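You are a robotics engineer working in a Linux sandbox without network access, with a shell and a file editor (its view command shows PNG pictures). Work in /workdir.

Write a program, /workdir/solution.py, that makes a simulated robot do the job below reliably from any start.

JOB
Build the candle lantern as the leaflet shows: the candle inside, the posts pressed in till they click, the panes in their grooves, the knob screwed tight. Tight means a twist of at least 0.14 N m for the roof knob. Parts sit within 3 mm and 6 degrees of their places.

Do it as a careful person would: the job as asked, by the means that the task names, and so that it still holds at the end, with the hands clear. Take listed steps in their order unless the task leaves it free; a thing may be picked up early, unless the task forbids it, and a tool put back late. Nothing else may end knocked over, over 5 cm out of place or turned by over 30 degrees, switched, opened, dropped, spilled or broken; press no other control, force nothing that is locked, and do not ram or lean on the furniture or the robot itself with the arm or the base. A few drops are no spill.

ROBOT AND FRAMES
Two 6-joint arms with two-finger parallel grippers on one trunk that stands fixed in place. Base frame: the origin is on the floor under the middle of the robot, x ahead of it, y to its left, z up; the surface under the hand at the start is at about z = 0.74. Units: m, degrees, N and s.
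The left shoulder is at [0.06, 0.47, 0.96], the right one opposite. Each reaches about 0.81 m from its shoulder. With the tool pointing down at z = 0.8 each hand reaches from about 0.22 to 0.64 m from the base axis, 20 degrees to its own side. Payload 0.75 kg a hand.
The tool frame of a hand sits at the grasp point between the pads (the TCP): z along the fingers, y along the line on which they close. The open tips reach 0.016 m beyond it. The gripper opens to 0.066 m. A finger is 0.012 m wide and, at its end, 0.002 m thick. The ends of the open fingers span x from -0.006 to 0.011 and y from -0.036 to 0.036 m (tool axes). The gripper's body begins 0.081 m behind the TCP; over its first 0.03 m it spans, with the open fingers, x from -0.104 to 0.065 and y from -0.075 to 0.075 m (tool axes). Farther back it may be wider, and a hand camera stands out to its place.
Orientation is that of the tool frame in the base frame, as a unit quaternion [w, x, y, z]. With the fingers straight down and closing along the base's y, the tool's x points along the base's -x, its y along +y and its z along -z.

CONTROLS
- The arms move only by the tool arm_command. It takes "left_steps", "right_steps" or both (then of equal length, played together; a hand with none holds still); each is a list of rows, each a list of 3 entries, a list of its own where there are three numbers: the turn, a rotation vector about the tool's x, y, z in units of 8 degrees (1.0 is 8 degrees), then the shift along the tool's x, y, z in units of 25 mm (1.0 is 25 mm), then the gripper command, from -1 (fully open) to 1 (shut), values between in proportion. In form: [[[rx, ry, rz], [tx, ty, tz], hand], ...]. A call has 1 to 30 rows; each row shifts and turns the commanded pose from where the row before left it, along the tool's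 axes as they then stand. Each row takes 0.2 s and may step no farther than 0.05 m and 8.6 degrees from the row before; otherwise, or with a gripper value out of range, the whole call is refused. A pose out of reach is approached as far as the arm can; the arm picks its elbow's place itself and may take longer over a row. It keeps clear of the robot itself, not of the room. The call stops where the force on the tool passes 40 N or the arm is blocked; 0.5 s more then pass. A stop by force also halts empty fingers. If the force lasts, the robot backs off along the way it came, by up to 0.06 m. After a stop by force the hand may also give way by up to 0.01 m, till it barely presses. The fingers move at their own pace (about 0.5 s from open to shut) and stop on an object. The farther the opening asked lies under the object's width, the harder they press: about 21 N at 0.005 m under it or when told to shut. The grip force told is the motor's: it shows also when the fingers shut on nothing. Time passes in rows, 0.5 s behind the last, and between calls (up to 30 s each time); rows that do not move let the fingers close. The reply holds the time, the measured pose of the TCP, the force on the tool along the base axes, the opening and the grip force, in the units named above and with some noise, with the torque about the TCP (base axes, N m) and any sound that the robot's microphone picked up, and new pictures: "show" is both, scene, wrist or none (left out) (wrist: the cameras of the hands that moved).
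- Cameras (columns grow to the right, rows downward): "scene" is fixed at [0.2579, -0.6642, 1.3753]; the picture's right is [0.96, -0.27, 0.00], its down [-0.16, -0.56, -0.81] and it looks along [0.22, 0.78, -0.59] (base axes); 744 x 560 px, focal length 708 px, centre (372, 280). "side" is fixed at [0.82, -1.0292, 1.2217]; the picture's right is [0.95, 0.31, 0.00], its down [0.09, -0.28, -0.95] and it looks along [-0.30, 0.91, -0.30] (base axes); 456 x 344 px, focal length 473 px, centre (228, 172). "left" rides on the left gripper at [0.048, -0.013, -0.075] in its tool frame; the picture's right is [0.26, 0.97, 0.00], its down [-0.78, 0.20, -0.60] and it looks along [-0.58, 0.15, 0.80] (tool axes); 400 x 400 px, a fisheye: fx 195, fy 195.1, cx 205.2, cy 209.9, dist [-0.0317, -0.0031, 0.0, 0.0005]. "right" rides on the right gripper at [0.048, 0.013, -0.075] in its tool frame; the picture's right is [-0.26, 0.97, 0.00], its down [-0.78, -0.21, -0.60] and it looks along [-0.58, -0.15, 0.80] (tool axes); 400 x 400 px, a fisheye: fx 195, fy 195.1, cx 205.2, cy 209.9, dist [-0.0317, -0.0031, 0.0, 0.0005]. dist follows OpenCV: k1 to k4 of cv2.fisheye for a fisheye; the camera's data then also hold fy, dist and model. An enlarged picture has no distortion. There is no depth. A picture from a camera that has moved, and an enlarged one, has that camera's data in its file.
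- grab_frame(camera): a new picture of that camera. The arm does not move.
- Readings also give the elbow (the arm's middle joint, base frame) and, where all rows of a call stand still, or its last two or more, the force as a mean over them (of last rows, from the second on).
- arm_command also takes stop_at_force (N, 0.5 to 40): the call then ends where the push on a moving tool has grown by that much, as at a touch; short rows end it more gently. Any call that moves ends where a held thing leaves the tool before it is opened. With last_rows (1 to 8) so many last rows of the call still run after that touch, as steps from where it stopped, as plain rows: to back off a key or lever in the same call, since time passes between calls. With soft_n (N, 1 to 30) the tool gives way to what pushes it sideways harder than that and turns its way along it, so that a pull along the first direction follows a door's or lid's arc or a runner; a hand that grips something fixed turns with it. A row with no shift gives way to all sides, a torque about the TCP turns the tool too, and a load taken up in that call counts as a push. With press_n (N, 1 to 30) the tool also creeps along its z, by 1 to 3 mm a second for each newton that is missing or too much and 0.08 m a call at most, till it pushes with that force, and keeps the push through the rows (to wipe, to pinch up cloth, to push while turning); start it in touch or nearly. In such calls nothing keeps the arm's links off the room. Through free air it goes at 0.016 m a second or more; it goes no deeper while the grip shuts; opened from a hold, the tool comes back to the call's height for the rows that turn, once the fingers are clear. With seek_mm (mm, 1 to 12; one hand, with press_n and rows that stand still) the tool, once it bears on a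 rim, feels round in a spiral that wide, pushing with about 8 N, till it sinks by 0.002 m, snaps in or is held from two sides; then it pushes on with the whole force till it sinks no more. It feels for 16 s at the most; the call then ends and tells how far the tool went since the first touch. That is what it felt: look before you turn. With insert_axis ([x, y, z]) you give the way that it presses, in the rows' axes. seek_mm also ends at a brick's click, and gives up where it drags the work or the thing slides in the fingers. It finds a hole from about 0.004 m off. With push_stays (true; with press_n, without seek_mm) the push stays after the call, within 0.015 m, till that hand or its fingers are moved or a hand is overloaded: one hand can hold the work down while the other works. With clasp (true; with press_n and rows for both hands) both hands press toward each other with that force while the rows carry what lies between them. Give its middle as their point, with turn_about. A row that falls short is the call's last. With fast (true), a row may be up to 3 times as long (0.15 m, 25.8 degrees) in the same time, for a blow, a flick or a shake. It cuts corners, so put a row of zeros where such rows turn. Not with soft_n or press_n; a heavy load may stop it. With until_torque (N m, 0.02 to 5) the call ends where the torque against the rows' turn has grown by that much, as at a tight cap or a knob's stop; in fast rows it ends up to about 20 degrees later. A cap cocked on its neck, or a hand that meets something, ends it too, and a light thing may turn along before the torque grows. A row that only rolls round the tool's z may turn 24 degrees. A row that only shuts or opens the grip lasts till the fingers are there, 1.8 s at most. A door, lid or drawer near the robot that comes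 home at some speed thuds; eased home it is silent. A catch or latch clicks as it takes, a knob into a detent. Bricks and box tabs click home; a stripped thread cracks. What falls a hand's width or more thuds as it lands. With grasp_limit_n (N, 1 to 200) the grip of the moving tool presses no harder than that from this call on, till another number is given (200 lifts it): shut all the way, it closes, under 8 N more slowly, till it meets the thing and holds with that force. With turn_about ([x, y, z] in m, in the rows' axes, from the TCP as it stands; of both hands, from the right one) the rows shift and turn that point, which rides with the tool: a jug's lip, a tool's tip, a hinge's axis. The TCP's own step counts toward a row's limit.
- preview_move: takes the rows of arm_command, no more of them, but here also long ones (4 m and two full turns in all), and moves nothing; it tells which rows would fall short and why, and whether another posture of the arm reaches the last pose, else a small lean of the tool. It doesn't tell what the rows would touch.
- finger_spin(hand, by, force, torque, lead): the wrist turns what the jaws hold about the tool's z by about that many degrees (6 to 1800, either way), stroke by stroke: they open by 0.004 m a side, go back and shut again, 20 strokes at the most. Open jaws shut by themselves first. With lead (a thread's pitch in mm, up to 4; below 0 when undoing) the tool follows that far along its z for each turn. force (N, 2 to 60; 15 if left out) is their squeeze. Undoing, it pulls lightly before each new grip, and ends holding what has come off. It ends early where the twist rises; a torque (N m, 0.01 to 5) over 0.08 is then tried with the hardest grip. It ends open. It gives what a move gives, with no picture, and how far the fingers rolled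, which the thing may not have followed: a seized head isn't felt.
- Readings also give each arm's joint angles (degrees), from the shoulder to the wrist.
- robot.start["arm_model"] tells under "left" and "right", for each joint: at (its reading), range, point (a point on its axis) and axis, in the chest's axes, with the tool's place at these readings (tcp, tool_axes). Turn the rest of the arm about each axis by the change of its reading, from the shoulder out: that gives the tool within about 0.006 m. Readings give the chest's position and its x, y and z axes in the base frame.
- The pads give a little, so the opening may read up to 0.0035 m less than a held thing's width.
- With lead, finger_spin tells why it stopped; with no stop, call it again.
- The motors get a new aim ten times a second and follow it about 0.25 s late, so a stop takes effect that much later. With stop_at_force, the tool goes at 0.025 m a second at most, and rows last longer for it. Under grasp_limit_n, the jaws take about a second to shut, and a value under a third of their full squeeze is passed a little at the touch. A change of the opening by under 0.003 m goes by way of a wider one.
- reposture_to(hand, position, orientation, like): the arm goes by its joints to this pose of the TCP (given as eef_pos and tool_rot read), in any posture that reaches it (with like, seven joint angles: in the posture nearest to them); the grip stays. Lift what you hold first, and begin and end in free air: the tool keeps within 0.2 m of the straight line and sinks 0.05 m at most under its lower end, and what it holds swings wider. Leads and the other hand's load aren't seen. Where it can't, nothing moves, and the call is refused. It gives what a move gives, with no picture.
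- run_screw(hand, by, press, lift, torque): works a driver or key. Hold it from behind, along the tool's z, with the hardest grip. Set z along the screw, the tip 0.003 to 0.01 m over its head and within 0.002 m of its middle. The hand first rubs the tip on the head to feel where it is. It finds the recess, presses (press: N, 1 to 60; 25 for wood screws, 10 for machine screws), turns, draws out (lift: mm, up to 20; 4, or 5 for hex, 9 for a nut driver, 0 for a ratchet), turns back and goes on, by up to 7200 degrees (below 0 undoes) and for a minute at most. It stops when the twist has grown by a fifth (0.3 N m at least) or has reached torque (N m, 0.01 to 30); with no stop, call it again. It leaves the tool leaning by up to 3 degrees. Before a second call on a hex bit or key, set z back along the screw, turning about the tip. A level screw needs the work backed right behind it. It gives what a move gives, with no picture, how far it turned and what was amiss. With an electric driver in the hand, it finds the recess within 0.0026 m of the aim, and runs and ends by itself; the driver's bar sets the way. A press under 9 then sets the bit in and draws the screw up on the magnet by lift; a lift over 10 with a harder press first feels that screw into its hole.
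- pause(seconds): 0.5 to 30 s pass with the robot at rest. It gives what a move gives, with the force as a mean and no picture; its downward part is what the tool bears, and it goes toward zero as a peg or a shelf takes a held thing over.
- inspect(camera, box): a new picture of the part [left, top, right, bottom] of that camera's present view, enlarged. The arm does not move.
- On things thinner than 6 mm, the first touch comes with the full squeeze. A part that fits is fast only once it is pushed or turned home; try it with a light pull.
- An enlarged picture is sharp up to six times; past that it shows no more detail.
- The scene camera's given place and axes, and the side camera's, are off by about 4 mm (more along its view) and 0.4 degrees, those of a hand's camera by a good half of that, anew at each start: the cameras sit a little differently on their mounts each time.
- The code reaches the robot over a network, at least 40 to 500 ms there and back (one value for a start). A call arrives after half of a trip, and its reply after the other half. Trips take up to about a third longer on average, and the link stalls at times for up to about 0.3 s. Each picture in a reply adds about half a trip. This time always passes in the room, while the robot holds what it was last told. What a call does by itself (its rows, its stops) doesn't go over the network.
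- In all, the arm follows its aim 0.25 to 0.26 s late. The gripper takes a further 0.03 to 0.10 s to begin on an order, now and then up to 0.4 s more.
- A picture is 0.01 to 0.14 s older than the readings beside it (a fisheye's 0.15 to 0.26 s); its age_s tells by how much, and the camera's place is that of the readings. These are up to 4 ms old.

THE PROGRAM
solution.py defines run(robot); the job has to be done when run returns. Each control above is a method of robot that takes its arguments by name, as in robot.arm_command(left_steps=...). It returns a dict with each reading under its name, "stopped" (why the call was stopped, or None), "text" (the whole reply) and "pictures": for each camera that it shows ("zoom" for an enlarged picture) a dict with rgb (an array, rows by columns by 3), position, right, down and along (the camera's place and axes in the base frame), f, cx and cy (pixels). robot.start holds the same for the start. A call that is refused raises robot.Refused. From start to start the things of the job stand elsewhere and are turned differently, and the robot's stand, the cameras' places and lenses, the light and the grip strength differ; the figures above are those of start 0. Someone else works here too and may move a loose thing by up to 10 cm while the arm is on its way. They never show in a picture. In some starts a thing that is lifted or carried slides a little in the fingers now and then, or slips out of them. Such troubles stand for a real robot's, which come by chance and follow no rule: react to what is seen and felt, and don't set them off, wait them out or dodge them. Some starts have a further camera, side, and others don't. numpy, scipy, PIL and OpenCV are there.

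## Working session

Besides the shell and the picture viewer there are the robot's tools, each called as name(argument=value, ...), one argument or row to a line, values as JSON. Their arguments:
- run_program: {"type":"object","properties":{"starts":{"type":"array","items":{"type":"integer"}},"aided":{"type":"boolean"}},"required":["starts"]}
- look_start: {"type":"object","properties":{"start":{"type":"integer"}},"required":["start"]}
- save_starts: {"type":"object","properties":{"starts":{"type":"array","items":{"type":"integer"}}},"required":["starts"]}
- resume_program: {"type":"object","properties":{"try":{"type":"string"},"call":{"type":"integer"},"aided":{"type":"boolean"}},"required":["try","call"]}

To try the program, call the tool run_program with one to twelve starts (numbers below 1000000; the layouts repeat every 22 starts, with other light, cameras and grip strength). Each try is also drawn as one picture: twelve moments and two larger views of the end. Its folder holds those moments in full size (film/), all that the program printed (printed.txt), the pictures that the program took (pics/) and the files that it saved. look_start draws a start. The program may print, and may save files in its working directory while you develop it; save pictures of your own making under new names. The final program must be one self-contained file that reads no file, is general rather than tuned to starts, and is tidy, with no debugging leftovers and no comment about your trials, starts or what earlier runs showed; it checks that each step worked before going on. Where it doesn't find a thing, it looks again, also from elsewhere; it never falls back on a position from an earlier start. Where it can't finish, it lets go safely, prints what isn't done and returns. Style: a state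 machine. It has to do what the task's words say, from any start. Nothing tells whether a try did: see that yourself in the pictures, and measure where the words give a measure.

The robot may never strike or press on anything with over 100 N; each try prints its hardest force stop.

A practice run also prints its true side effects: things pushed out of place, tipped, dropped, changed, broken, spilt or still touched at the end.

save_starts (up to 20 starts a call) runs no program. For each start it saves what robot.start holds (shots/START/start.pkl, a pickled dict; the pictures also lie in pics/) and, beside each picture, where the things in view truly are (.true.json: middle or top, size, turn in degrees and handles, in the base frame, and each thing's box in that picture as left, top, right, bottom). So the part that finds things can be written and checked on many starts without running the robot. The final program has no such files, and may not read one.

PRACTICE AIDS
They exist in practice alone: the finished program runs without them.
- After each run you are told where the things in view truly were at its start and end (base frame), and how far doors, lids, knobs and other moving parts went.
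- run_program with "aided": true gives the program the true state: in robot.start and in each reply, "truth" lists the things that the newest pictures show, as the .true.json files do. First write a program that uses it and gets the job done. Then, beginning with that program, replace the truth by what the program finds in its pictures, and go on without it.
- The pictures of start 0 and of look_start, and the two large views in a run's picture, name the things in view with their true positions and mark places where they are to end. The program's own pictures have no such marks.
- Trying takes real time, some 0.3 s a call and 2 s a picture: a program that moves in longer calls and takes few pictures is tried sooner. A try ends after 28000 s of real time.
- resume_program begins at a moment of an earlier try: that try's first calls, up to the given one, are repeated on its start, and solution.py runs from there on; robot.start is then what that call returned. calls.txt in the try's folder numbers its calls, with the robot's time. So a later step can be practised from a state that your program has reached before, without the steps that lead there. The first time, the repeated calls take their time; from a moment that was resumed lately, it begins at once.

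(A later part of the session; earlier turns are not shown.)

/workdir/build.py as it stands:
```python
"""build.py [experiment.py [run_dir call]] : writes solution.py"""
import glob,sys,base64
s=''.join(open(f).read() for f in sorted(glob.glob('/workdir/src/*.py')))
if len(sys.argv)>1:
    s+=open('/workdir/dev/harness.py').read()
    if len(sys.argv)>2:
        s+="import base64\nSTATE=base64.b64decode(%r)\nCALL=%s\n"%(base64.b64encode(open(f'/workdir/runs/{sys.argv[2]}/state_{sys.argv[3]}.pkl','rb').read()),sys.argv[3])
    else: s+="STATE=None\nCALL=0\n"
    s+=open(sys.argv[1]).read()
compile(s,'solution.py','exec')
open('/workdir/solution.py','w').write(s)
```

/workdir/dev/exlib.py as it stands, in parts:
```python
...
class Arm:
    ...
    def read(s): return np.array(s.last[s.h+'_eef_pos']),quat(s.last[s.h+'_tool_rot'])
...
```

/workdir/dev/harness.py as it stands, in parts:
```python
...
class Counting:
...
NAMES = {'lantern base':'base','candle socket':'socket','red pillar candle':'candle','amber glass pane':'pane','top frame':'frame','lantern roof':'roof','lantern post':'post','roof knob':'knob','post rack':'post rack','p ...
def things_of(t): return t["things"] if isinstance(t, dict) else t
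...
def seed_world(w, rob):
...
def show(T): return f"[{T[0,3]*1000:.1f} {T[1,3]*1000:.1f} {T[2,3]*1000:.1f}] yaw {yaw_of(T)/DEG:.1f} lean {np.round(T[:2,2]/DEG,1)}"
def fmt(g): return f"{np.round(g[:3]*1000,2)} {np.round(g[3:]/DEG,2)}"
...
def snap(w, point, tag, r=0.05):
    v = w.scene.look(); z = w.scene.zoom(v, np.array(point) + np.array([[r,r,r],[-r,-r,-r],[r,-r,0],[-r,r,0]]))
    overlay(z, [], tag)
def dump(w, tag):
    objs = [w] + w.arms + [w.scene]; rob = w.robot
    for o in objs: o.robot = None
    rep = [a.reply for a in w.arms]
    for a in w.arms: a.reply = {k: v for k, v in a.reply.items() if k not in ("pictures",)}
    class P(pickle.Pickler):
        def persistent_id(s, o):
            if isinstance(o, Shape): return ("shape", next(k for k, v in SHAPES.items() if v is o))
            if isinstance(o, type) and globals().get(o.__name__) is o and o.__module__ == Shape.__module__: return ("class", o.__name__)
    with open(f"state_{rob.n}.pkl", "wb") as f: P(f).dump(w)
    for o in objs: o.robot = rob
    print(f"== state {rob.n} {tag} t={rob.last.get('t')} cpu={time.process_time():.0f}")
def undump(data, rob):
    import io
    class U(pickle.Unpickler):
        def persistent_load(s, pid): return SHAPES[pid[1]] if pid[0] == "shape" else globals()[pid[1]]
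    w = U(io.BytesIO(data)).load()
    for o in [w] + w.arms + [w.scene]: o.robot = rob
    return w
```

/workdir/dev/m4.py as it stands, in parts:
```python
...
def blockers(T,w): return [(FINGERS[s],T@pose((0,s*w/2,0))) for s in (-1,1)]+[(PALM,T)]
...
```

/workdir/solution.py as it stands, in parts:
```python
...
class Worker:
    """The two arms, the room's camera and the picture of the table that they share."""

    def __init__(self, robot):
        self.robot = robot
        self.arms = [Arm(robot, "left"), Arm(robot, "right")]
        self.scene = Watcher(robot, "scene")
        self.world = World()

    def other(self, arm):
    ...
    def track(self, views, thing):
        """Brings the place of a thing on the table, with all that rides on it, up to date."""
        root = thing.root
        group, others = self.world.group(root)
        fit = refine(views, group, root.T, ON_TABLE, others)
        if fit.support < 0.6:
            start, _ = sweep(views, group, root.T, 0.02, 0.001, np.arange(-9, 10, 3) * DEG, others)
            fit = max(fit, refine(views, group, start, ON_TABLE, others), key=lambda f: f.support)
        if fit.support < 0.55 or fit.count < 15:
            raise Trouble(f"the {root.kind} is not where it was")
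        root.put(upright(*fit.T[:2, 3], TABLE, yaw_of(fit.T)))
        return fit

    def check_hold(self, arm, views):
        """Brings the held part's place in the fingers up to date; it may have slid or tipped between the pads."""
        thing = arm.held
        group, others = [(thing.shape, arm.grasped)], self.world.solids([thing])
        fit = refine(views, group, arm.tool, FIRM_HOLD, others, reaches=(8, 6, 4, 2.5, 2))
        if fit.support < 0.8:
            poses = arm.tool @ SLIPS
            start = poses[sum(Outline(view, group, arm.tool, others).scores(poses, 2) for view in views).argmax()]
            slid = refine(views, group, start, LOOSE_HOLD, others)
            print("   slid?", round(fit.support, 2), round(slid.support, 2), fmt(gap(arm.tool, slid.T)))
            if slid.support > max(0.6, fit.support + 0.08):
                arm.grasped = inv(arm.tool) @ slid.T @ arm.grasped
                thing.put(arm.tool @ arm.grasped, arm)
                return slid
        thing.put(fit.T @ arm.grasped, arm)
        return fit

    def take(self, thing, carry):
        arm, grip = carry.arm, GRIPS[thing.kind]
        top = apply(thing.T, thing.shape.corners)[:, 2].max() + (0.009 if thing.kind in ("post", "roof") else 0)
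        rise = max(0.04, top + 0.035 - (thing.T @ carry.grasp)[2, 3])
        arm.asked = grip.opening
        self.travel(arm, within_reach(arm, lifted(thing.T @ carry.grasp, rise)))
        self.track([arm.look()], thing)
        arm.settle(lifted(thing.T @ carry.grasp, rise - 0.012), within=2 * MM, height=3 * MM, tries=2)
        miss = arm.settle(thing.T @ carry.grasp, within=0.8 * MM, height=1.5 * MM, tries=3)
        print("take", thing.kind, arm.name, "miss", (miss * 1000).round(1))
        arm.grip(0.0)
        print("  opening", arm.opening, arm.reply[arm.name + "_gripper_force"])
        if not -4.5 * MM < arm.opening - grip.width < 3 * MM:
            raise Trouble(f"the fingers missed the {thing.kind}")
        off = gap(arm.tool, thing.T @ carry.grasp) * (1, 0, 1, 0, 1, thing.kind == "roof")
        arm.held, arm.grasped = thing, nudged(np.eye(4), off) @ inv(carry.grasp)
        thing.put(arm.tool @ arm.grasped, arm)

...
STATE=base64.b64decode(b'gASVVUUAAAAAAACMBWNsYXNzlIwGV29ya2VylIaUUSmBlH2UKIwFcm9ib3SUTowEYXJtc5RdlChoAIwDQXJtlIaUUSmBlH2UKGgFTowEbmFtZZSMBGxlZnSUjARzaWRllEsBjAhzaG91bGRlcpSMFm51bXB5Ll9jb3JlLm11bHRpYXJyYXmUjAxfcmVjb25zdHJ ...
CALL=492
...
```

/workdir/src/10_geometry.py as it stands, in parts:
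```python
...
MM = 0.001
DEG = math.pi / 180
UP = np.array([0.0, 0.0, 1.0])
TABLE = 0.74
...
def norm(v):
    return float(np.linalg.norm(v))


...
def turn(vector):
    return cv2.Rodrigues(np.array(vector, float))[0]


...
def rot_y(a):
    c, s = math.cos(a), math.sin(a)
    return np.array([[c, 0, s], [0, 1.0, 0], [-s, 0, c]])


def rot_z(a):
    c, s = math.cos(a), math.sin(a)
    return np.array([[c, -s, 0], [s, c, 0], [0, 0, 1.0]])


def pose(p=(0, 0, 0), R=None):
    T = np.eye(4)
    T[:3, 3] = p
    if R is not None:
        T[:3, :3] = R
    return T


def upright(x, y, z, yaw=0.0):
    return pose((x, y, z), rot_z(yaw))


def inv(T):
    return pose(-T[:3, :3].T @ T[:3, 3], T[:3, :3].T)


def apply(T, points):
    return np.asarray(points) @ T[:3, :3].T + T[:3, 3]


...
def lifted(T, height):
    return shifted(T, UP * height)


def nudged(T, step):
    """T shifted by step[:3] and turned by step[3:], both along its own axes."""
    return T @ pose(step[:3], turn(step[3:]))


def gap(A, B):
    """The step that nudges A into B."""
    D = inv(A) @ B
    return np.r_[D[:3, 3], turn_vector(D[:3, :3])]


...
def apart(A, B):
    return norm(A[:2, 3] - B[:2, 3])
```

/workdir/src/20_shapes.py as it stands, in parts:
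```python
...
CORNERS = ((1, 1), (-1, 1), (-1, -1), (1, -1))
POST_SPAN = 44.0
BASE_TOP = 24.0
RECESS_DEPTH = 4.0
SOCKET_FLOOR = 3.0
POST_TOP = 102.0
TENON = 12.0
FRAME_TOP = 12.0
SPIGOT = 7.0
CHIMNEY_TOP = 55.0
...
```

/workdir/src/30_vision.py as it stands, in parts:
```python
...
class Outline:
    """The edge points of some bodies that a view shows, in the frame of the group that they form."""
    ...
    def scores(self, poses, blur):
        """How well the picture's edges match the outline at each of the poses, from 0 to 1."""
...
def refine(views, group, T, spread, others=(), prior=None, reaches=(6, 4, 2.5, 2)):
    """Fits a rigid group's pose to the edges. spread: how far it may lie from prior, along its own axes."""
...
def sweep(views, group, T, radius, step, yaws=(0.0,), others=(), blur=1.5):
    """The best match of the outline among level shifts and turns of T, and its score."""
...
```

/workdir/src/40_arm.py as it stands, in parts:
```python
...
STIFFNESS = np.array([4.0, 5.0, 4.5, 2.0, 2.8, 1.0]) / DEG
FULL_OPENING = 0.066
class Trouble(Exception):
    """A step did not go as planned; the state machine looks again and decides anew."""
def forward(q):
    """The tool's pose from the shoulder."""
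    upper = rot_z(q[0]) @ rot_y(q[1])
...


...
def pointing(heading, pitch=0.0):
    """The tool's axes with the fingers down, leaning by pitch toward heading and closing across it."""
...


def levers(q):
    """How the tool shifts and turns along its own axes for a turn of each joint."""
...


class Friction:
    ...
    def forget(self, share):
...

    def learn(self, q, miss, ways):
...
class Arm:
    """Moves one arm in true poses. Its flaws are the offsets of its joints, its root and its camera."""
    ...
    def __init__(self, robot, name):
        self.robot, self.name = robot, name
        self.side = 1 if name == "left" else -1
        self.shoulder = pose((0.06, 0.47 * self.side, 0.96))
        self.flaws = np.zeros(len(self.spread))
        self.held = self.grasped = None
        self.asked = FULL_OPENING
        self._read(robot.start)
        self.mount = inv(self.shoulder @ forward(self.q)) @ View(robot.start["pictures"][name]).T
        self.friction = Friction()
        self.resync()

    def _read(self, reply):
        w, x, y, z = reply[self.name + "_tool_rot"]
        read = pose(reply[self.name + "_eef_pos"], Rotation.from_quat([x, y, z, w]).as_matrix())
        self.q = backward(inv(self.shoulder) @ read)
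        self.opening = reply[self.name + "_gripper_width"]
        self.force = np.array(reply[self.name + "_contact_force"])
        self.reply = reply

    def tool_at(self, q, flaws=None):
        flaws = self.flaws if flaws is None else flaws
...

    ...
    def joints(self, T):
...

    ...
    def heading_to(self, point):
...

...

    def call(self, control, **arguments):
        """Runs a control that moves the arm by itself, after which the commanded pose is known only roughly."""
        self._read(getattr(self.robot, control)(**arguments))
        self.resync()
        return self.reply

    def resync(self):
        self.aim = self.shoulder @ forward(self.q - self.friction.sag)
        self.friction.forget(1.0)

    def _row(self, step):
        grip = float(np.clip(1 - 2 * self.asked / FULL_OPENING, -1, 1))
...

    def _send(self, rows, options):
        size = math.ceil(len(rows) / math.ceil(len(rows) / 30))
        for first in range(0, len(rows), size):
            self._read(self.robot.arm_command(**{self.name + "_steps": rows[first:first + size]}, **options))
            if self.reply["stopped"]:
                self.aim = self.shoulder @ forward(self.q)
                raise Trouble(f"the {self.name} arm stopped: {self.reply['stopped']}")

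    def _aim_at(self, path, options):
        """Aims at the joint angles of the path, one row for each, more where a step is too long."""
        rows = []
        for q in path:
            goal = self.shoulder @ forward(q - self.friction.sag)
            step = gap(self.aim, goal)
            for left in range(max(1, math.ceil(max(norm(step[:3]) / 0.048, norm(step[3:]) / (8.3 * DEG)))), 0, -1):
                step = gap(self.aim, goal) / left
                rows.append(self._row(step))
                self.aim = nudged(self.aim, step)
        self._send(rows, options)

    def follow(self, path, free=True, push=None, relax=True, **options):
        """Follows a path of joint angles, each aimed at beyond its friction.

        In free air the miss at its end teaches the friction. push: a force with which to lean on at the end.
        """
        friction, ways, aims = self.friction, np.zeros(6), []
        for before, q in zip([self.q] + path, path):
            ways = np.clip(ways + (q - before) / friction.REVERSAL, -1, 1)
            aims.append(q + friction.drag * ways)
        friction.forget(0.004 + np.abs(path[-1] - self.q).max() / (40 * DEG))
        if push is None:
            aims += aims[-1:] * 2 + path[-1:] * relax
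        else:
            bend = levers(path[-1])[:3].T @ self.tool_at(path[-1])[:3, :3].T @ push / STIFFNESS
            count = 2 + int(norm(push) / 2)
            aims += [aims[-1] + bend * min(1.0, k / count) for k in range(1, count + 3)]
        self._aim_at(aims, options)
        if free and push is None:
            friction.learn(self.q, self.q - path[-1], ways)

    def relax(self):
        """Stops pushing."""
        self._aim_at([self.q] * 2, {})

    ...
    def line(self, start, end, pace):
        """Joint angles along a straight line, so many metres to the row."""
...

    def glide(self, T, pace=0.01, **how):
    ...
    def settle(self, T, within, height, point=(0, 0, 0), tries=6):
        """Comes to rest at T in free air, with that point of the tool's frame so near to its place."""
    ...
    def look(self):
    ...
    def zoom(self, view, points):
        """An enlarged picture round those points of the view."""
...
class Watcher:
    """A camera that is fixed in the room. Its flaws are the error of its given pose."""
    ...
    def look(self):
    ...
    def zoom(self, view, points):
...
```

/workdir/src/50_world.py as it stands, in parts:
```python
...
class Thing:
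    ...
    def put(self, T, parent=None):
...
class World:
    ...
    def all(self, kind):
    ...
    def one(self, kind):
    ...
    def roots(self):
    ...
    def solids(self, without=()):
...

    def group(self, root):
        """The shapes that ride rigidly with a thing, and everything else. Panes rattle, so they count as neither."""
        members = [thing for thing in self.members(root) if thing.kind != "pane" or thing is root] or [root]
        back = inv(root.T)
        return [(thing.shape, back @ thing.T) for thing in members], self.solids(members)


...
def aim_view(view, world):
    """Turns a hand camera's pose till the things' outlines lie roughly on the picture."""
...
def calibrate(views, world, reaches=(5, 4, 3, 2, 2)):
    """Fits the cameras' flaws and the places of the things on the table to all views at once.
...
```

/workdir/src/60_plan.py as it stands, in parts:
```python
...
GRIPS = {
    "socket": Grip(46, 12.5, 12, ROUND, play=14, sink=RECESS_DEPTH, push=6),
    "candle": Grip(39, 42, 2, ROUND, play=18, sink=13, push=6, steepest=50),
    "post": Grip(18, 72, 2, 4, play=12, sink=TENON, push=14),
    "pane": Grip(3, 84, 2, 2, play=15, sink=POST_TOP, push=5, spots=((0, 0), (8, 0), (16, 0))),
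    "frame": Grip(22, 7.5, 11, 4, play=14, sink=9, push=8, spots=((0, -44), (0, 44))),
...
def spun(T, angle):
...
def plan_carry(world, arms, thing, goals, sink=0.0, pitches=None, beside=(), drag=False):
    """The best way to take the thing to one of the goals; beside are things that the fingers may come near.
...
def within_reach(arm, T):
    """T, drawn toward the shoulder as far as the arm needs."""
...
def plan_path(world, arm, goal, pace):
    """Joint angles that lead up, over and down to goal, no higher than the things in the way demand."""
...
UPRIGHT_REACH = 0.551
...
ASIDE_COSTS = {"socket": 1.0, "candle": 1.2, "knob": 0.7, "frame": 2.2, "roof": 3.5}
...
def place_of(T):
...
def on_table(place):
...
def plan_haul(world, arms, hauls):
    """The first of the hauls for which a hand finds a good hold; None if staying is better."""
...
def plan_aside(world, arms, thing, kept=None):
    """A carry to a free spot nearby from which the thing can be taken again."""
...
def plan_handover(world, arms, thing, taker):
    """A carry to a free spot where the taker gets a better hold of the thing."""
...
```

```bash
cd /workdir && python3 - <<'E'
s=open('src/40_arm.py').read()
s=s.replace('''        self.asked = FULL_OPENING
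        self._read(robot.start)''','''        self.asked = FULL_OPENING
        self.snaps = 0
        self._read(robot.start)''')
s=s.replace('''        self.reply = reply

''','''        self.twist = float(np.dot(reply[self.name + "_torque"], -self.tool[:3, 2]))
        self.snaps += "snap" in reply.get("text", "")

''')
a=s.index("    def call(self, control");b=s.index("    def resync")
s=s[:a]+s[b:]
s=s.replace('''    def resync(self):
        self.aim = self.shoulder @ forward(self.q - self.friction.sag)
        self.friction.forget(1.0)

''','').replace('''        self.resync()

    def _read''','''        self.aim = self.shoulder @ forward(self.q - self.friction.sag)

    def _read''')
a=s.index("    def _send(");b=s.index("    def _aim_at")
s=s[:a]+'''    def _send(self, rows, options):
        """Plays the rows. True if they ended early at the torque that the options ask for."""
        size = math.ceil(len(rows) / math.ceil(len(rows) / 30))
        for first in range(0, len(rows), size):
            reply = self.robot.arm_command(**{self.name + "_steps": rows[first:first + size]}, **options)
            self._read(reply)
            if reply["stopped"]:
                self.aim = self.shoulder @ forward(self.q)
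                if "until_torque" in options and "torque" in reply["stopped"]:
                    return True
                raise Trouble(f"the {self.name} arm {reply['stopped']}")
        return False

'''+s[b:]
a=s.index("    def follow(");b=s.index("    def relax")
s=s[:a]+'''    def _bend(self, q, force):
        """How much farther the soft joints must aim for the tool to push with that force."""
        return levers(q)[:3].T @ self.tool_at(q)[:3, :3].T @ force / STIFFNESS

    def follow(self, path, free=True, push=None, pull=None, **options):
        """Follows a path of joint angles, each aimed at beyond its friction.

        In free air the miss at its end teaches the friction. push is a force that builds up at the end of the path;
        pull is one that is kept up all the way.
        """
        friction, ways, aims = self.friction, np.zeros(6), []
        for before, q in zip([self.q] + path, path):
            ways = np.clip(ways + (q - before) / friction.REVERSAL, -1, 1)
            aims.append(q + friction.drag * ways)
        friction.forget(0.004 + np.abs(path[-1] - self.q).max() / (40 * DEG))
        if pull is not None:
            aims = [aim + self._bend(path[-1], pull) for aim in aims + aims[-1:]]
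        elif push is not None:
            count = 2 + int(norm(push) / 2)
            aims += [aims[-1] + self._bend(path[-1], push) * min(1.0, k / count) for k in range(1, count + 3)]
        else:
            aims += aims[-1:] * 2 + path[-1:]
        self._aim_at(aims, options)
        if free:
            friction.learn(self.q, self.q - path[-1], ways)

    def haul(self, way):
        """Drags what the fingers pinch along tool poses, pulling the harder the more it lags. Gives the last lag."""
        pull = np.zeros(3)
        for k, T in enumerate(way + way[-1:] * 6):
            self.follow(self.line(self.tool, T, 0.02), free=False, pull=pull)
            lag = (T[:3, 3] - self.tool[:3, 3]) * (1, 1, 0)
            print("    haul", k, (lag * 1000).round(1), "dz %.1f" % ((self.tool[2, 3] - T[2, 3]) * 1000), pull.round(1), self.force, round(self.opening * 1000, 1))  #D
            if norm(lag) > 0.04 or (k >= len(way) - 1 and norm(lag) < 0.003):
                break
            pull = pull + 280 * lag
            pull *= min(1.0, 20 / max(norm(pull), 1e-9))
        return norm(lag)

    def roll(self, angle, step, rests=0, **options):
        """Turns the last joint alone. True if a torque that the options ask for has ended the turn."""
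        count = max(1, math.ceil(abs(angle) / step))
        self.aim = self.aim @ pose(R=rot_z(angle))
        rows = [self._row(np.r_[np.zeros(5), angle / count])] * count + [self._row(np.zeros(6))] * rests
        return self._send(rows, options)

'''+s[b:]
open('src/40_arm.py','w').write(s)
s=open('build.py').read()
s=s.replace("compile(s,","if len(sys.argv)==1: s=''.join(l for l in s.splitlines(True) if not l.rstrip().endswith('#D'))\ncompile(s,")
open('build.py','w').write(s)
E
cat > src/70_work.py <<'E'


# ---------------------------------------------------------------- handling

ON_TABLE = np.r_[0.01, 0.01, 0.3 * MM, 0.1 * DEG, 0.1 * DEG, 6 * DEG]
FIRM_HOLD = np.r_[1.5 * MM, 0.8 * MM, 0.8 * MM, 0.3 * DEG, 0.5 * DEG, 0.3 * DEG]
LOOSE_HOLD = np.r_[3 * MM, 0.8 * MM, 3 * MM, 0.3 * DEG, 4 * DEG, 0.3 * DEG]
SLIPS = np.array([pose((x * MM, 0, z * MM), rot_y(tip * DEG))
                  for x in range(-8, 9) for z in range(-8, 17, 2) for tip in range(-15, 16)])
SURVEY = ((0.40, 0.22, 0.99, 0, 25), (0.50, 0.16, 0.97, -35, 15), (0.36, 0.10, 1.00, 40, 30), (0.47, 0.02, 0.98, 5, 35),
          (0.33, 0.03, 0.98, -30, 15), (0.54, 0.24, 1.00, 30, 5), (0.42, 0.14, 1.02, -55, 25))


def alone(thing):
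    return [(thing.shape, np.eye(4))]


def top_of(thing):
    return apply(thing.T, thing.shape.corners)[:, 2].max() + (0.009 if thing.kind in ("post", "roof") else 0)


class Worker:
    """The two arms, the room's camera and the picture of the table that they share."""

    def __init__(self, robot):
        self.robot = robot
        self.arms = [Arm(robot, "left"), Arm(robot, "right")]
        self.scene = Watcher(robot, "scene")
        self.world = World()

    def other(self, arm):
        return self.arms[arm is self.arms[0]]

    def rest_pose(self, arm):
        return pose((0.28, 0.48, 1.0), pointing(0)) if arm.side > 0 else pose((0.25, -0.70, 1.0), pointing(-50 * DEG))

    def park(self, arm):
        if apart(arm.tool, self.rest_pose(arm)) > 0.05:
            arm.follow(plan_path(self.world, arm, self.rest_pose(arm), 0.04))

    def travel(self, arm, goal):
        self.park(self.other(arm))
        arm.follow(plan_path(self.world, arm, goal, 0.025 if arm.held else 0.04))

    def rise(self, arm, height, pace=0.01):
        arm.glide(within_reach(arm, lifted(arm.tool, height)), pace, free=False)

    def survey_views(self, arm):
        views = []
        for x, y, z, heading, pitch in SURVEY:
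            point = (x, y * arm.side, z)
            self.travel(arm, pose(point, pointing(arm.heading_to(point) + heading * DEG * arm.side, pitch * DEG)))
            views.append(arm.look())
        return views

    def track(self, views, thing, without=None):
        """Brings the place of a thing on the table, with all that rides on it, up to date."""
        root = thing.root
        group, others = self.world.group(root, without)
        fit = refine(views, group, root.T, ON_TABLE, others)
        if fit.support < 0.6:
            start, _ = sweep(views, group, root.T, 0.02, 0.001, np.arange(-9, 10, 3) * DEG, others)
            fit = max(fit, refine(views, group, start, ON_TABLE, others), key=lambda f: f.support)
        print("  track", root.kind, round(fit.support, 2), fit.count, fmt(gap(root.T, fit.T)))  #D
        if fit.support < 0.55 or fit.count < 15:
            raise Trouble(f"the {root.kind} is not where it was")
        root.put(on_table(place_of(fit.T)))

    def check_hold(self, arm, views):
        """Brings the held part's place in the fingers up to date; it may have slid or tipped between the pads."""
        thing = arm.held
        group, others = [(thing.shape, arm.grasped)], self.world.solids([thing])
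        fit = refine(views, group, arm.tool, FIRM_HOLD, others, reaches=(8, 6, 4, 2.5, 2))
        print("  hold", round(fit.support, 2), fit.count, fmt(gap(arm.tool, fit.T)), round(arm.opening * 1000, 1))  #D
        if fit.support < 0.8:
            poses = arm.tool @ SLIPS
            start = poses[sum(Outline(view, group, arm.tool, others).scores(poses, 2) for view in views).argmax()]
            slid = refine(views, group, start, LOOSE_HOLD, others)
            print("   slid?", round(slid.support, 2), fmt(gap(arm.tool, slid.T)))  #D
            if slid.support > max(0.6, fit.support + 0.08):
                arm.grasped = inv(arm.tool) @ slid.T @ arm.grasped
                thing.put(arm.tool @ arm.grasped, arm)
                return slid
        thing.put(fit.T @ arm.grasped, arm)
        return fit

    def pinch(self, carry):
        """Goes over the part, looks where it is, comes down and shuts the fingers on it."""
        thing, arm, grip = carry.thing, carry.arm, carry.grip
        height = max(0.04, top_of(thing) + 0.035 - (thing.T @ carry.grasp)[2, 3])
        arm.asked = grip.opening
        self.travel(arm, within_reach(arm, lifted(thing.T @ carry.grasp, height)))
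        view = arm.look()
        self.track([view], thing)
        dev_others(self, view, thing)  #D
        arm.settle(within_reach(arm, lifted(thing.T @ carry.grasp, height - 0.012)), 2 * MM, 3 * MM, tries=2)
        miss = arm.settle(thing.T @ carry.grasp, 0.8 * MM, 1.5 * MM, tries=3)
        arm.grip(0.0, grasp_limit_n=200)
        print("  pinch", thing.kind, "miss", (miss * 1000).round(1), "opening %.1f" % (arm.opening * 1000))  #D
        if not -4.5 * MM < arm.opening - grip.width < 3 * MM:
            raise Trouble(f"the fingers missed the {thing.kind}")

    def take(self, carry):
        thing, arm = carry.thing, carry.arm
        self.pinch(carry)
        off = gap(arm.tool, thing.T @ carry.grasp) * (1, 0, 1, 0, 1, thing.kind == "roof")
        arm.held, arm.grasped = thing, nudged(np.eye(4), off) @ inv(carry.grasp)
        thing.put(arm.tool @ arm.grasped, arm)

    def withdraw(self, carry):
        """Opens the fingers and draws them up clear of the part."""
        arm = carry.arm
        arm.relax()
        arm.grip(carry.grip.opening)
        arm.held = None
        self.rise(arm, max(0.03, top_of(carry.thing) + 0.045 - arm.tool[2, 3]))
E
cat > src/90_machine.py <<'E'


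# ---------------------------------------------------------------- the job

SEATED = np.r_[2 * MM, 2 * MM, 2 * MM, 3 * DEG, 3 * DEG, 3 * DEG]
ON_STUD = np.r_[0.5 * MM, 0.5 * MM, 5 * MM, 0.5 * DEG, 0.5 * DEG, 0.1 * DEG]
BESIDE = {"socket": ("base",), "candle": ("base", "socket"), "frame": ("post", "pane"), "roof": ("frame",),
          "knob": ("roof",)}
ROLL_RANGE = 160 * DEG
TIGHT = 0.2


class Seat:
    """A place in the lantern, in the base's frame (mm), and the part that sits in it."""

    def __init__(self, kind, x, y, z, quarter=0):
        self.kind, self.local, self.part = kind, upright(x * MM, y * MM, z * MM, quarter * math.pi / 2), None


def lantern_seats():
    top = BASE_TOP + POST_TOP
    return [Seat("socket", 0, 0, BASE_TOP - RECESS_DEPTH), Seat("candle", 0, 0, BASE_TOP - RECESS_DEPTH + SOCKET_FLOOR),
            *(Seat("post", sx * POST_SPAN, sy * POST_SPAN, BASE_TOP) for sx, sy in CORNERS),
            *(Seat("pane", x * POST_SPAN, y * POST_SPAN, BASE_TOP, x) for x, y in ((0, 1), (1, 0), (0, -1), (-1, 0))),
            Seat("frame", 0, 0, top), Seat("roof", 0, 0, top + FRAME_TOP - SPIGOT),
            Seat("knob", 0, 0, top + FRAME_TOP - SPIGOT + CHIMNEY_TOP)]


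class Job:
    """A carry under way. Its goal rides with the holder, if it has one; it fills the seat, if it has one."""

    def __init__(self, carry, holder=None, sink=0.0, seat=None):
        self.carry, self.arm, self.thing = carry, carry.arm, carry.thing
        self.holder, self.sink, self.seat = holder, sink, seat
        self.local = inv(holder.T) @ carry.goal if holder else carry.goal
        self.tries = 0

    @property
    def goal(self):
        return self.holder.T @ self.local if self.holder else self.local

    def tool(self, height):
        """The tool's pose that holds the part so high over its goal."""
        return lifted(self.goal, height) @ inv(self.thing.local)

    @property
    def height(self):
        return self.thing.T[2, 3] - self.goal[2, 3]


class Builder(Worker):
    """The state machine. Each state is a method that returns the name of the next."""

    def __init__(self, robot):
        super().__init__(robot)
        self.seats = lantern_seats()
        self.job = self.haul = None
        self.hauls = self.troubles = 0
        self.tight = False

    def work(self, state="survey"):
        while state:
            dev_state(self, state)  #D
            try:
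                state = getattr(self, state)()
            except Trouble as trouble:
                print(f"{state}: {trouble}")
                self.troubles += 1
                state = "recover" if self.troubles < 4 else "finish"

    @property
    def base(self):
        return self.world.one("base")

    def open_seats(self):
        """The empty seats of the step that is due, the farthest from the left shoulder first."""
        empty = [seat for seat in self.seats if seat.part is None]
        return sorted((seat for seat in empty if seat.kind == empty[0].kind),
                      key=lambda seat: -apart(self.base.T @ seat.local, self.arms[0].shoulder))

    def spare_parts(self, kind):
        """The parts of a kind that are not yet built in, the nearest to the left shoulder first."""
        used = [seat.part for seat in self.seats]
        return sorted((thing for thing in self.world.all(kind) if thing not in used),
                      key=lambda thing: apart(thing.T, self.arms[0].shoulder))

    # -- choosing

    def decide(self):
        self.job = None
        seats = self.open_seats()
        if not seats:
            return "inspect"
        self.haul = self.due_haul(seats[0].kind)
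        if self.haul and not self.haul.blockers:
            return "drag"
        if self.haul:
            carry = plan_aside(self.world, self.arms, self.haul.blockers[0], self.haul)
            self.job = carry and Job(carry)
        else:
            self.job = self.due_job(seats)
        if self.job is None:
            raise Trouble(f"no way found to go on with the {seats[0].kind}")
        return "fetch"

    def due_haul(self, kind):
        planners = {"socket": (post_rack_hauls, base_hauls), "pane": (pane_rack_hauls,)}.get(kind, ())
        if self.hauls < 8:
            for planner in planners:
                haul = plan_haul(self.world, self.arms, planner(self.world))
                if haul:
                    return haul
        return None

    def due_job(self, seats):
        """A carry into one of the seats, or else to a spot on the table from where that will be possible."""
        kind, base = seats[0].kind, self.base
        grip, arms, pitches = GRIPS[kind], self.arms, None
        if kind == "knob":
            arms = [arm for arm in arms if apart(base.T, arm.shoulder) < UPRIGHT_REACH + 0.012]
            pitches = [0.0]
        beside = [thing for thing in self.world.members(base) if thing.kind in BESIDE.get(kind, ())]
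        parts, best = self.spare_parts(kind), None
        for seat in seats:
            for part in parts:
                carry = plan_carry(self.world, arms, part, [base.T @ seat.local], grip.sink, pitches, beside)
                if carry and (best is None or carry.merit > best.carry.merit):
                    best = Job(carry, base, grip.sink, seat)
                if best and best.carry.merit > 0.25:
                    return best
        if parts and arms and kind in ASIDE_COSTS and (best is None or kind == "knob"):
            carry = plan_handover(self.world, self.arms, parts[0], min(arms, key=lambda arm: apart(parts[0].T, arm.shoulder)))
            return Job(carry) if carry else best
        return best

    # -- moving the base and the racks

    def drag(self):
        thing, carry, way = self.haul.thing, self.haul.carry, self.haul.way
        arm = carry.arm
        print("  drag", thing.kind, (way[-1] - way[0]) / (MM, MM, DEG), "merit", round(carry.merit, 2), arm.name, show(carry.grasp))  #D
        self.hauls += 1
        self.pinch(carry)
        link = inv(thing.T) @ arm.tool
        length = np.linalg.norm(np.diff(way, axis=0) * (1, 1, 0.12), axis=1).sum()
        shares = np.linspace(0, 1, 2 + int(length / 0.011))[1:]
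        places = np.array([np.interp(shares, np.linspace(0, 1, len(way)), column) for column in way.T]).T
        try:
            lag = arm.haul([on_table(place) @ link for place in places])
        finally:
            thing.put(on_table(place_of(arm.tool @ inv(link))))
        self.withdraw(carry)
        self.track([arm.look()], thing)
        print("  dragged, off", (place_of(thing.T) - way[-1]) / (MM, MM, DEG))  #D
        if lag > 0.015:
            raise Trouble(f"the {thing.kind} did not follow")
        return "decide"

    # -- carrying a part

    def fetch(self):
        job = self.job
        print("  plan", job.thing.kind, "seat" if job.seat else "table", round(job.carry.merit, 2), job.arm.name, show(job.thing.T @ job.carry.grasp), "->", show(job.goal @ job.carry.grasp))  #D
        self.take(job.carry)
        self.rise(job.arm, 0.03, 0.005)
        self.check_hold(job.arm, [job.arm.look()])
        if job.seat and job.thing.kind == "knob":
            job.local = spun(job.local, job.arm.joints(job.tool(0))[5] + ROLL_RANGE - 10 * DEG)
        return "carry"

    def carry(self):
        job = self.job
        self.travel(job.arm, within_reach(job.arm, job.tool(job.sink + 0.02)))
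        return "align"

    def look_at_job(self):
        """Measures the held part and its holder in the same pictures. Gives how far that shifted the tool's goal."""
        job, arm, thing = self.job, self.job.arm, self.job.thing
        before, views = job.tool(0), [arm.look()]
        if thing.kind in ("post", "pane"):
            views.append(arm.zoom(views[0], apply(thing.T, thing.shape.corners[thing.shape.corners[:, 2] < 0.02])))
        if job.holder:
            self.track(views, job.holder)
        self.check_hold(arm, views)
        return apart(before @ thing.local, job.tool(0) @ thing.local)

    def align(self):
        job = self.job
        tip = (0, 0, -TENON * MM if job.thing.kind == "post" else 0)
        self.look_at_job()
        job.arm.settle(job.tool(job.sink + 0.008), 1.5 * MM, 2 * MM, apply(job.thing.local, tip), tries=3)
        for _ in range(3 if job.holder else 0):
            shift = self.look_at_job()
            miss = job.arm.settle(job.tool(job.sink + 0.006), 0.5 * MM, 2 * MM, apply(job.thing.local, tip))
            print("  aligned", round(shift * 1000, 2), (miss * 1000).round(2), "off", fmt(gap(job.goal, job.thing.T)))  #D
            if shift < 1.2 * MM:
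                break
        return "insert"

    def lower(self, height, pace=0.003, push=None):
        """Lowers the held part to that height over its goal. Gives by how much it stayed above that."""
        job = self.job
        job.arm.glide(job.tool(height), pace, free=False, push=None if push is None else -UP * push)
        print("  lower %.1f push %s:" % (height * 1000, push), fmt(gap(job.goal, job.thing.T)), job.arm.force, round(job.arm.opening * 1000, 1))  #D
        return job.height - height

    def insert(self):
        job = self.job
        if job.holder is None:
            self.lower(0.0, push=4)
            return "release"
        home = {"post": self.press_post, "pane": self.slide_pane, "knob": self.start_knob}.get(job.thing.kind, self.set_in)
        if home():
            return "screw" if job.thing.kind == "knob" else "release"
        job.tries += 1
        job.arm.glide(job.tool(job.sink + 0.012), 0.005, free=False)
        if job.tries >= 4:
            raise Trouble(f"the {job.thing.kind} does not go in")
        return "align"

    def set_in(self):
        self.lower(0.0)
        return self.lower(0.0, push=self.job.carry.grip.push) < min(3 * MM, 0.6 * self.job.sink)

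    def press_post(self):
        arm, snaps = self.job.arm, self.job.arm.snaps
        if self.lower(0.003) > 0.006 and self.lower(0.003, push=6) > 0.006:
            return False
        for push in (self.job.carry.grip.push, 20, 26):
            self.lower(0.0, push=push)
            if arm.snaps > snaps:
                return True
        return False

    def slide_pane(self):
        job = self.job
        if self.lower(job.sink - 0.011) > 0.005 and self.lower(job.sink - 0.011, push=3) > 0.005:
            return False
        self.look_at_job()
        off = gap(job.goal, job.thing.T)
        print("  entered", fmt(off))  #D
        if abs(off[1]) + 0.04 * abs(off[5]) > 0.005 or job.height > job.sink - 0.004:
            return False
        return self.lower(job.sink / 2, 0.006) < 0.008 and self.lower(0.002, 0.006) < 0.008 and self.set_in()

    def start_knob(self):
        return self.lower(0.006, push=self.job.carry.grip.push) < 3.5 * MM

    def release(self):
        job, thing = self.job, self.job.thing
        thing.put(job.goal, job.holder)
        self.withdraw(job.carry)
        view = job.arm.look()
        if job.holder is None:
            self.track([view], thing)
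            return "decide"
        self.track([view], job.holder, without=thing)
        fit = refine([view], alone(thing), thing.T, SEATED, self.world.solids([thing]))
        print("  seated", round(fit.support, 2), fit.count, fmt(gap(thing.T, fit.T)), "doubt", fmt(fit.doubt))  #D
        if job.seat:
            job.seat.part = thing
        return "decide"

    # -- the knob

    def regrip_knob(self, roll, squeeze=None):
        """Opens the fingers, turns the wrist back to that roll and centres it on the knob. Gives the knob's height."""
        job, arm, knob = self.job, self.job.arm, self.job.thing
        if arm.held:
            knob.put(lifted(job.goal, job.height), job.holder)
        arm.grip(job.carry.grip.opening)
        arm.held = None
        arm.roll(roll - arm.q[5], 23 * DEG, rests=1)
        view = arm.look()
        self.track([view], job.holder, without=knob)
        fit = refine([view], alone(knob), knob.T, ON_STUD, self.world.solids([knob]))
        print("  knob", round(fit.support, 2), fit.count, fmt(gap(job.goal, fit.T)))  #D
        if fit.support < 0.5:
            raise Trouble("the knob is not on its stud")
        knob.put(lifted(job.goal, fit.T[2, 3] - job.goal[2, 3]), job.holder)
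        goal = knob.T @ job.carry.grip.tool(0.0, np.eye(4))
        miss = arm.settle(spun(goal, arm.q[5] - arm.joints(goal)[5]), 0.8 * MM, 1.5 * MM, tries=3)
        print("  centred", (miss * 1000).round(1))  #D
        return job.height

    def screw(self):
        arm = self.job.arm
        for _ in range(14):
            arm.grip(0.0, grasp_limit_n=12)
            snug = arm.roll(ROLL_RANGE - arm.q[5], 20 * DEG, until_torque=0.1)
            print("  stroke", snug, "q5 %.0f" % (arm.q[5] / DEG), round(arm.twist, 2), arm.force, round(arm.opening * 1000, 1))  #D
            height = self.regrip_knob(-ROLL_RANGE)
            if snug and height < 2.5 * MM:
                return "tighten"
        raise Trouble("the knob does not run down")

    def tighten(self):
        job, arm = self.job, self.job.arm

        def twists(count):
            for _ in range(count):
                arm.roll(1.5 * DEG, 2 * DEG, rests=3)
                yield arm.twist

        idle = np.mean(list(twists(5))[1:])
        arm.grip(0.0, grasp_limit_n=200)
        felt = [0.0]
        for twist in twists(60):
            felt.append(twist - idle)
            if np.mean(felt[-2:]) > TIGHT or (len(felt) > 8 and min(felt[-7:]) > 0.16):
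                self.tight = True
                break
        print("  tighten idle", round(idle, 3), np.round(felt, 2).tolist())  #D
        self.withdraw(job.carry)
        if not self.tight:
            raise Trouble("the knob does not come tight")
        job.seat.part = job.thing
        return "decide"

    # -- the end

    def inspect(self):
        return "finish"

    def finish(self):
        for arm in self.arms:
            self.park(arm)
        return None


def run(robot):
    Builder(robot).work()
E
python3 - <<'E'
s=open('/workdir/src/50_world.py').read()
s=s.replace('''    def group(self, root):
        """The shapes that ride rigidly with a thing, and everything else. Panes rattle, so they count as neither."""
        members = [thing for thing in self.members(root) if thing.kind != "pane" or thing is root] or [root]
''','''    def group(self, root, without=None):
        """The shapes that ride rigidly with a thing, and everything else. Panes rattle, so they are left out."""
        members = [thing for thing in self.members(root) if thing is root or thing.kind != "pane" and thing is not without]
''')
open('/workdir/src/50_world.py','w').write(s)
s=open('/workdir/dev/harness.py').read()
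s=s.replace('''    rep = [a.reply for a in w.arms]
    for a in w.arms: a.reply = {k: v for k, v in a.reply.items() if k not in ("pictures",)}
''','')
s+='''
def dev_others(w, view, thing):
    out = []
    for o in w.world.roots():
        if o is not thing.root:
            g, others = w.world.group(o); f = refine([view], g, o.T, ON_TABLE, others)
            if f.count: out.append(f"{o.kind} {f.support:.2f}/{f.count}/{apart(f.T, o.T)*1000:.0f}")
    print("  others", ", ".join(out))
def truth_list(rob): return [(NAMES[t["name"]], t) for t in things_of(rob.truth) if t["name"] in NAMES] if rob.truth else []
def dev_state(w, state):
    rob = w.robot
    if state in ("decide", "recover"): dump(w, state)
    else: print(f"-- {state} #{rob.n} t={rob.last.get('t')}")
    if state in ("decide", "recover", "finish") and rob.truth:
        rob.grab_frame(camera="scene"); L = truth_list(rob); bad = []
        for t in w.world.things:
            c = [u for n, u in L if n == t.kind]
            if not c: continue
            mid = apply(t.T, t.shape.middle); u = min(c, key=lambda u: norm(np.array(u["centre"]) - mid))
            dz = u["foot_top_z"][0] + (0.012 if t.kind == "post" else 0) - t.T[2, 3]; d = norm(np.array(u["centre"][:2]) - mid[:2])
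            if d > 0.006 or abs(dz) > 0.0014 or u["tilt"] > 3: bad.append(f"{t.kind} d={d*1000:.0f} dz={dz*1000:.0f} tilt={u['tilt']} at {u['centre']}")
        if bad: print("  !!TRUTH", "; ".join(bad))
_run = run
def run(robot):
    rob = Counting(robot)
    try:
        if STATE: rob.n = CALL; w = undump(STATE, rob); w.work(RESUME(w))
        else: w = Builder(rob); w.work()
    except Exception: traceback.print_exc(file=__import__("sys").stdout)
    else: print("END troubles", w.troubles, "filled", sum(s.part is not None for s in w.seats), "calls", rob.n, "t", rob.last.get("t"), "cpu %.0f" % time.process_time())
def RESUME(w): return "decide"
'''
open('/workdir/dev/harness.py','w').write(s)
E
cat > dev/y1.py <<'E'
def _survey(self):
    rob = self.robot; seed_world(self.world, rob)
    for a in self.arms: self.park(a)
    sv = self.scene.look(); seed_world(self.world, rob); views = []
    for a in self.arms[::-1]: views += self.survey_views(a); seed_world(self.world, rob)
    self.world = World(); rob.grab_frame(camera="scene"); seed_world(self.world, rob)
    for v in views: aim_view(v, self.world)
    sup = calibrate(views + [sv], self.world); print({r.kind: np.round(s, 2).tolist() for r, s in sup.items()})
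    for a in self.arms: print(a.name, (a.flaws/np.r_[[DEG]*6,[MM]*3,[DEG]*3,[MM]*3,[DEG]*3]).round(1))
    for r in self.world.roots(): r.home = r.T
    return "decide"
def _recover(self):
    rob = self.robot
    for a in self.arms:
        if a.held: snap(self, a.tool[:3, 3], "held", .1); return "finish"
    for a in self.arms:
        if apart(a.tool, self.rest_pose(a)) > .05: a.grip(max(a.asked, a.opening + .012)); self.rise(a, .05); self.park(a)
    rob.grab_frame(camera="scene")
    for n, t in truth_list(rob):
        r = self.world.one(n)
        if r.parent is None and n not in ("post", "pane") and norm(np.array(t["centre"][:2]) - r.T[:2, 3]) > .008:
            print("  MOVED", n, show(r.T), t); r.put(upright(*t["centre"][:2], TABLE, t["yaw"] * DEG)); r.home = r.T
    return "decide"
Builder.survey = _survey; Builder.recover = _recover
E
python3 build.py dev/y1.py
```

```text
(no output)
```

run_program(
  starts=[0],
  aided=true,
)

```text
start 0: the program ran to its end; ended at 941 s after 544 calls; force stops 0; side effects: none; picture: runs/028_start0/film.png
truly, at the start (base frame, m): lantern base middle [0.436, 0.013, 0.752], turned -84.0 degrees; candle socket middle [0.302, -0.066, 0.748], turned 42.0 degrees; red pillar candle middle [0.311, 0.079, 0.771], turned 78.0 degrees; amber glass pane middle [0.499, 0.182, 0.796], turned -95.0 degrees; amber glass pane middle [0.542, 0.178, 0.796], turned -95.0 degrees; amber glass pane middle [0.582, 0.175, 0.796], turned -95.0 degrees; amber glass pane middle [0.619, 0.171, 0.796], turned -95.0 degrees; top frame middle [0.432, -0.177, 0.746], turned 41.0 degrees; lantern roof middle [0.618, -0.125, 0.772], turned -75.0 degrees; lantern post middle [0.307, 0.251, 0.809], turned -101.0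 degrees; lantern post middle [0.296, 0.192, 0.809], turned -101.0 degrees; lantern post middle [0.366, 0.24, 0.809], turned -101.0 degrees; lantern post middle [0.355, 0.181, 0.809], turned -101.0 degrees; roof knob middle [0.561, 0.072, 0.751], turned -149.0 degrees; post rack middle [0.331, 0.216, 0.75], turned -101.0 degrees; pane rack middle [0.56, 0.177, 0.752], turned -95.0 degrees
truly, at the end (base frame, m): lantern base middle [0.376, 0.055, 0.752], turned -98.0 degrees; candle socket middle [0.376, 0.055, 0.768], turned 85.0 degrees; red pillar candle middle [0.377, 0.054, 0.794], turned 89.0 degrees; amber glass pane middle [0.369, 0.012, 0.814], turned -8.0 degrees; amber glass pane middle [0.42, 0.048, 0.814], turned -98.0 degrees; amber glass pane middle [0.382, 0.098, 0.814], turned -8.0 degrees; amber glass pane middle [0.332, 0.061, 0.814], turned -98.0 degrees; top frame middle [0.375, 0.055, 0.872], turned -9.0 degrees; lantern roof middle [0.375, 0.055, 0.903], turned -10.0 degrees; lantern post middle [0.413, 0.005, 0.814], turned -8.0 degrees; lantern post middle [0.425, 0.092, 0.814], turned -98.0 degrees; lantern post middle [0.326, 0.018, 0.814], turned 172.0 degrees; lantern post middle [0.338, 0.105, 0.814], turned -98.0 degrees; roof knob middle [0.375, 0.055, 0.938], turned -51.0 degrees; post rack middle [0.329, 0.218, 0.75], turned -101.0 degrees; blue t-shirt middle [0.529, -0.8, 0.742], its own corners (two of the hem, then the upper outer ends) [[0.297, -0.966, 0.742], [0.297, -0.633, 0.742], [0.643, -0.547, 0.743], [0.644, -1.052, 0.743]], the middle of its top edge [0.731, -0.8, 0.742], 100% lying open
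 t=781.3 cpu=28
-- fetch #461 t=781.3
  plan knob seat 0.85 left [582.9 292.2 762.5] yaw 0.0 lean [0. 0.] -> [372.7 55.5 948.5] yaw 90.0 lean [0. 0.]
  track knob 0.93 105 [ 0.35  0.41 -0.04] [ 0.    0.   -0.05]
  others pane rack 0.99/99/2
  pinch knob miss [-0.1  0.6  0.8] opening 26.6
  hold 0.9 101 [0.97 1.   0.39] [-0.02 -0.05  0.  ] 26.6
-- carry #468 t=793.7
-- align #470 t=803.7
  track base 0.97 204 [0.02 1.17 0.15] [-0.01 -0.02 -1.14]
  hold 0.93 102 [ 0.82 -0.12  0.01] [-0.01 -0.17 -0.  ] 26.6
  track base 0.96 172 [0.03 0.17 0.24] [-0.01 -0.03 -0.03]
  hold 0.95 102 [ 1.38 -0.36 -0.08] [-0.01 -0.18 -0.  ] 26.6
  aligned 0.49 [-0.16  0.34 -1.26] off [ 0.35 -0.14 16.26] [-0.21 -0.11 -0.19]
-- insert #476 t=810.3
  lower 6.0 push 4: [0.45 0.49 6.74] [ 0.15 -0.09  0.18] [ 0.3 -1.1 11.8] 26.6
-- screw #477 t=813.0
  stroke False q5 160 0.03 [-1.2  0.9  4.8] 26.6
  track base 0.9 198 [-0.44  0.04  0.27] [-0.01 -0.02  0.2 ]
  knob 0.95 102 [0.16 0.22 6.12] [-0.1   0.23 -0.  ]
  centred [-0.8  0.8  0.7]
  stroke False q5 159 0.01 [ 0.7 -0.4 -0.5] 25.9
  track base 0.93 204 [ 0.28 -0.85  0.29] [-0.02 -0.02 -0.85]
  knob 0.9 102 [0.14 0.24 5.09] [-0.07  0.19  0.  ]
  centred [-0.1 -0.7  0.4]
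  stroke False q5 159 -0.0 [-4.4  4.6 -0.2] 26.4
  track base 0.94 210 [0.52 0.39 0.26] [-0.01 -0.02 -0.5 ]
  knob 0.94 100 [0.14 0.26 4.35] [-0.06  0.18 -0.  ]
  centred [-0.9 -0.5  0.3]
  stroke False q5 160 0.04 [-4.1  4.4 -0.5] 26.6
  track base 0.93 210 [0.75 0.39 0.26] [-0.01 -0.03 -0.63]
  knob 0.95 100 [0.18 0.23 3.72] [-0.1   0.21  0.  ]
  centred [-0.3  0.6 -0.4]
  stroke False q5 160 -0.0 [-3.7  5.3  0. ] 25.9
  track base 0.93 208 [ 0.06 -0.02  0.27] [-0.02 -0.02 -0.05]
  knob 0.95 101 [0.15 0.21 2.54] [-0.11  0.17  0.  ]
  centred [-0.6 -0.3 -1.2]
  stroke False q5 160 0.05 [-3.7  5.  -0.6] 26.8
  track base 0.93 208 [-0.01 -0.12  0.31] [-0.02 -0.02 -0.  ]
  knob 0.94 100 [0.18 0.24 1.87] [-0.09  0.17  0.  ]
  centred [ 0.2 -0.4  0.7]
   #522 arm_command: stopped in row 16 (left hand): the torque grew by the amount asked; the commanded pose is now the measured one
  stroke True q5 108 -0.06 [ 2.2  0.7 -0.4] 23.7
  track base 0.93 199 [ 0.08 -1.26  0.3 ] [-0.03 -0.02  2.49]
  knob 0.94 101 [0.21 0.27 0.83] [-0.07  0.21 -0.  ]
  centred [ 2.3  0.4 -2.8]
-- tighten #528 t=916.3
  tighten idle 0.015 [0.0, 0.09, 0.12, 0.2, 0.21]
== state 541 decide t=935.3 cpu=29
-- inspect #542 t=935.3
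-- finish #542 t=935.3
END troubles 0 filled 13 calls 544 t 941.3 cpu 29
```

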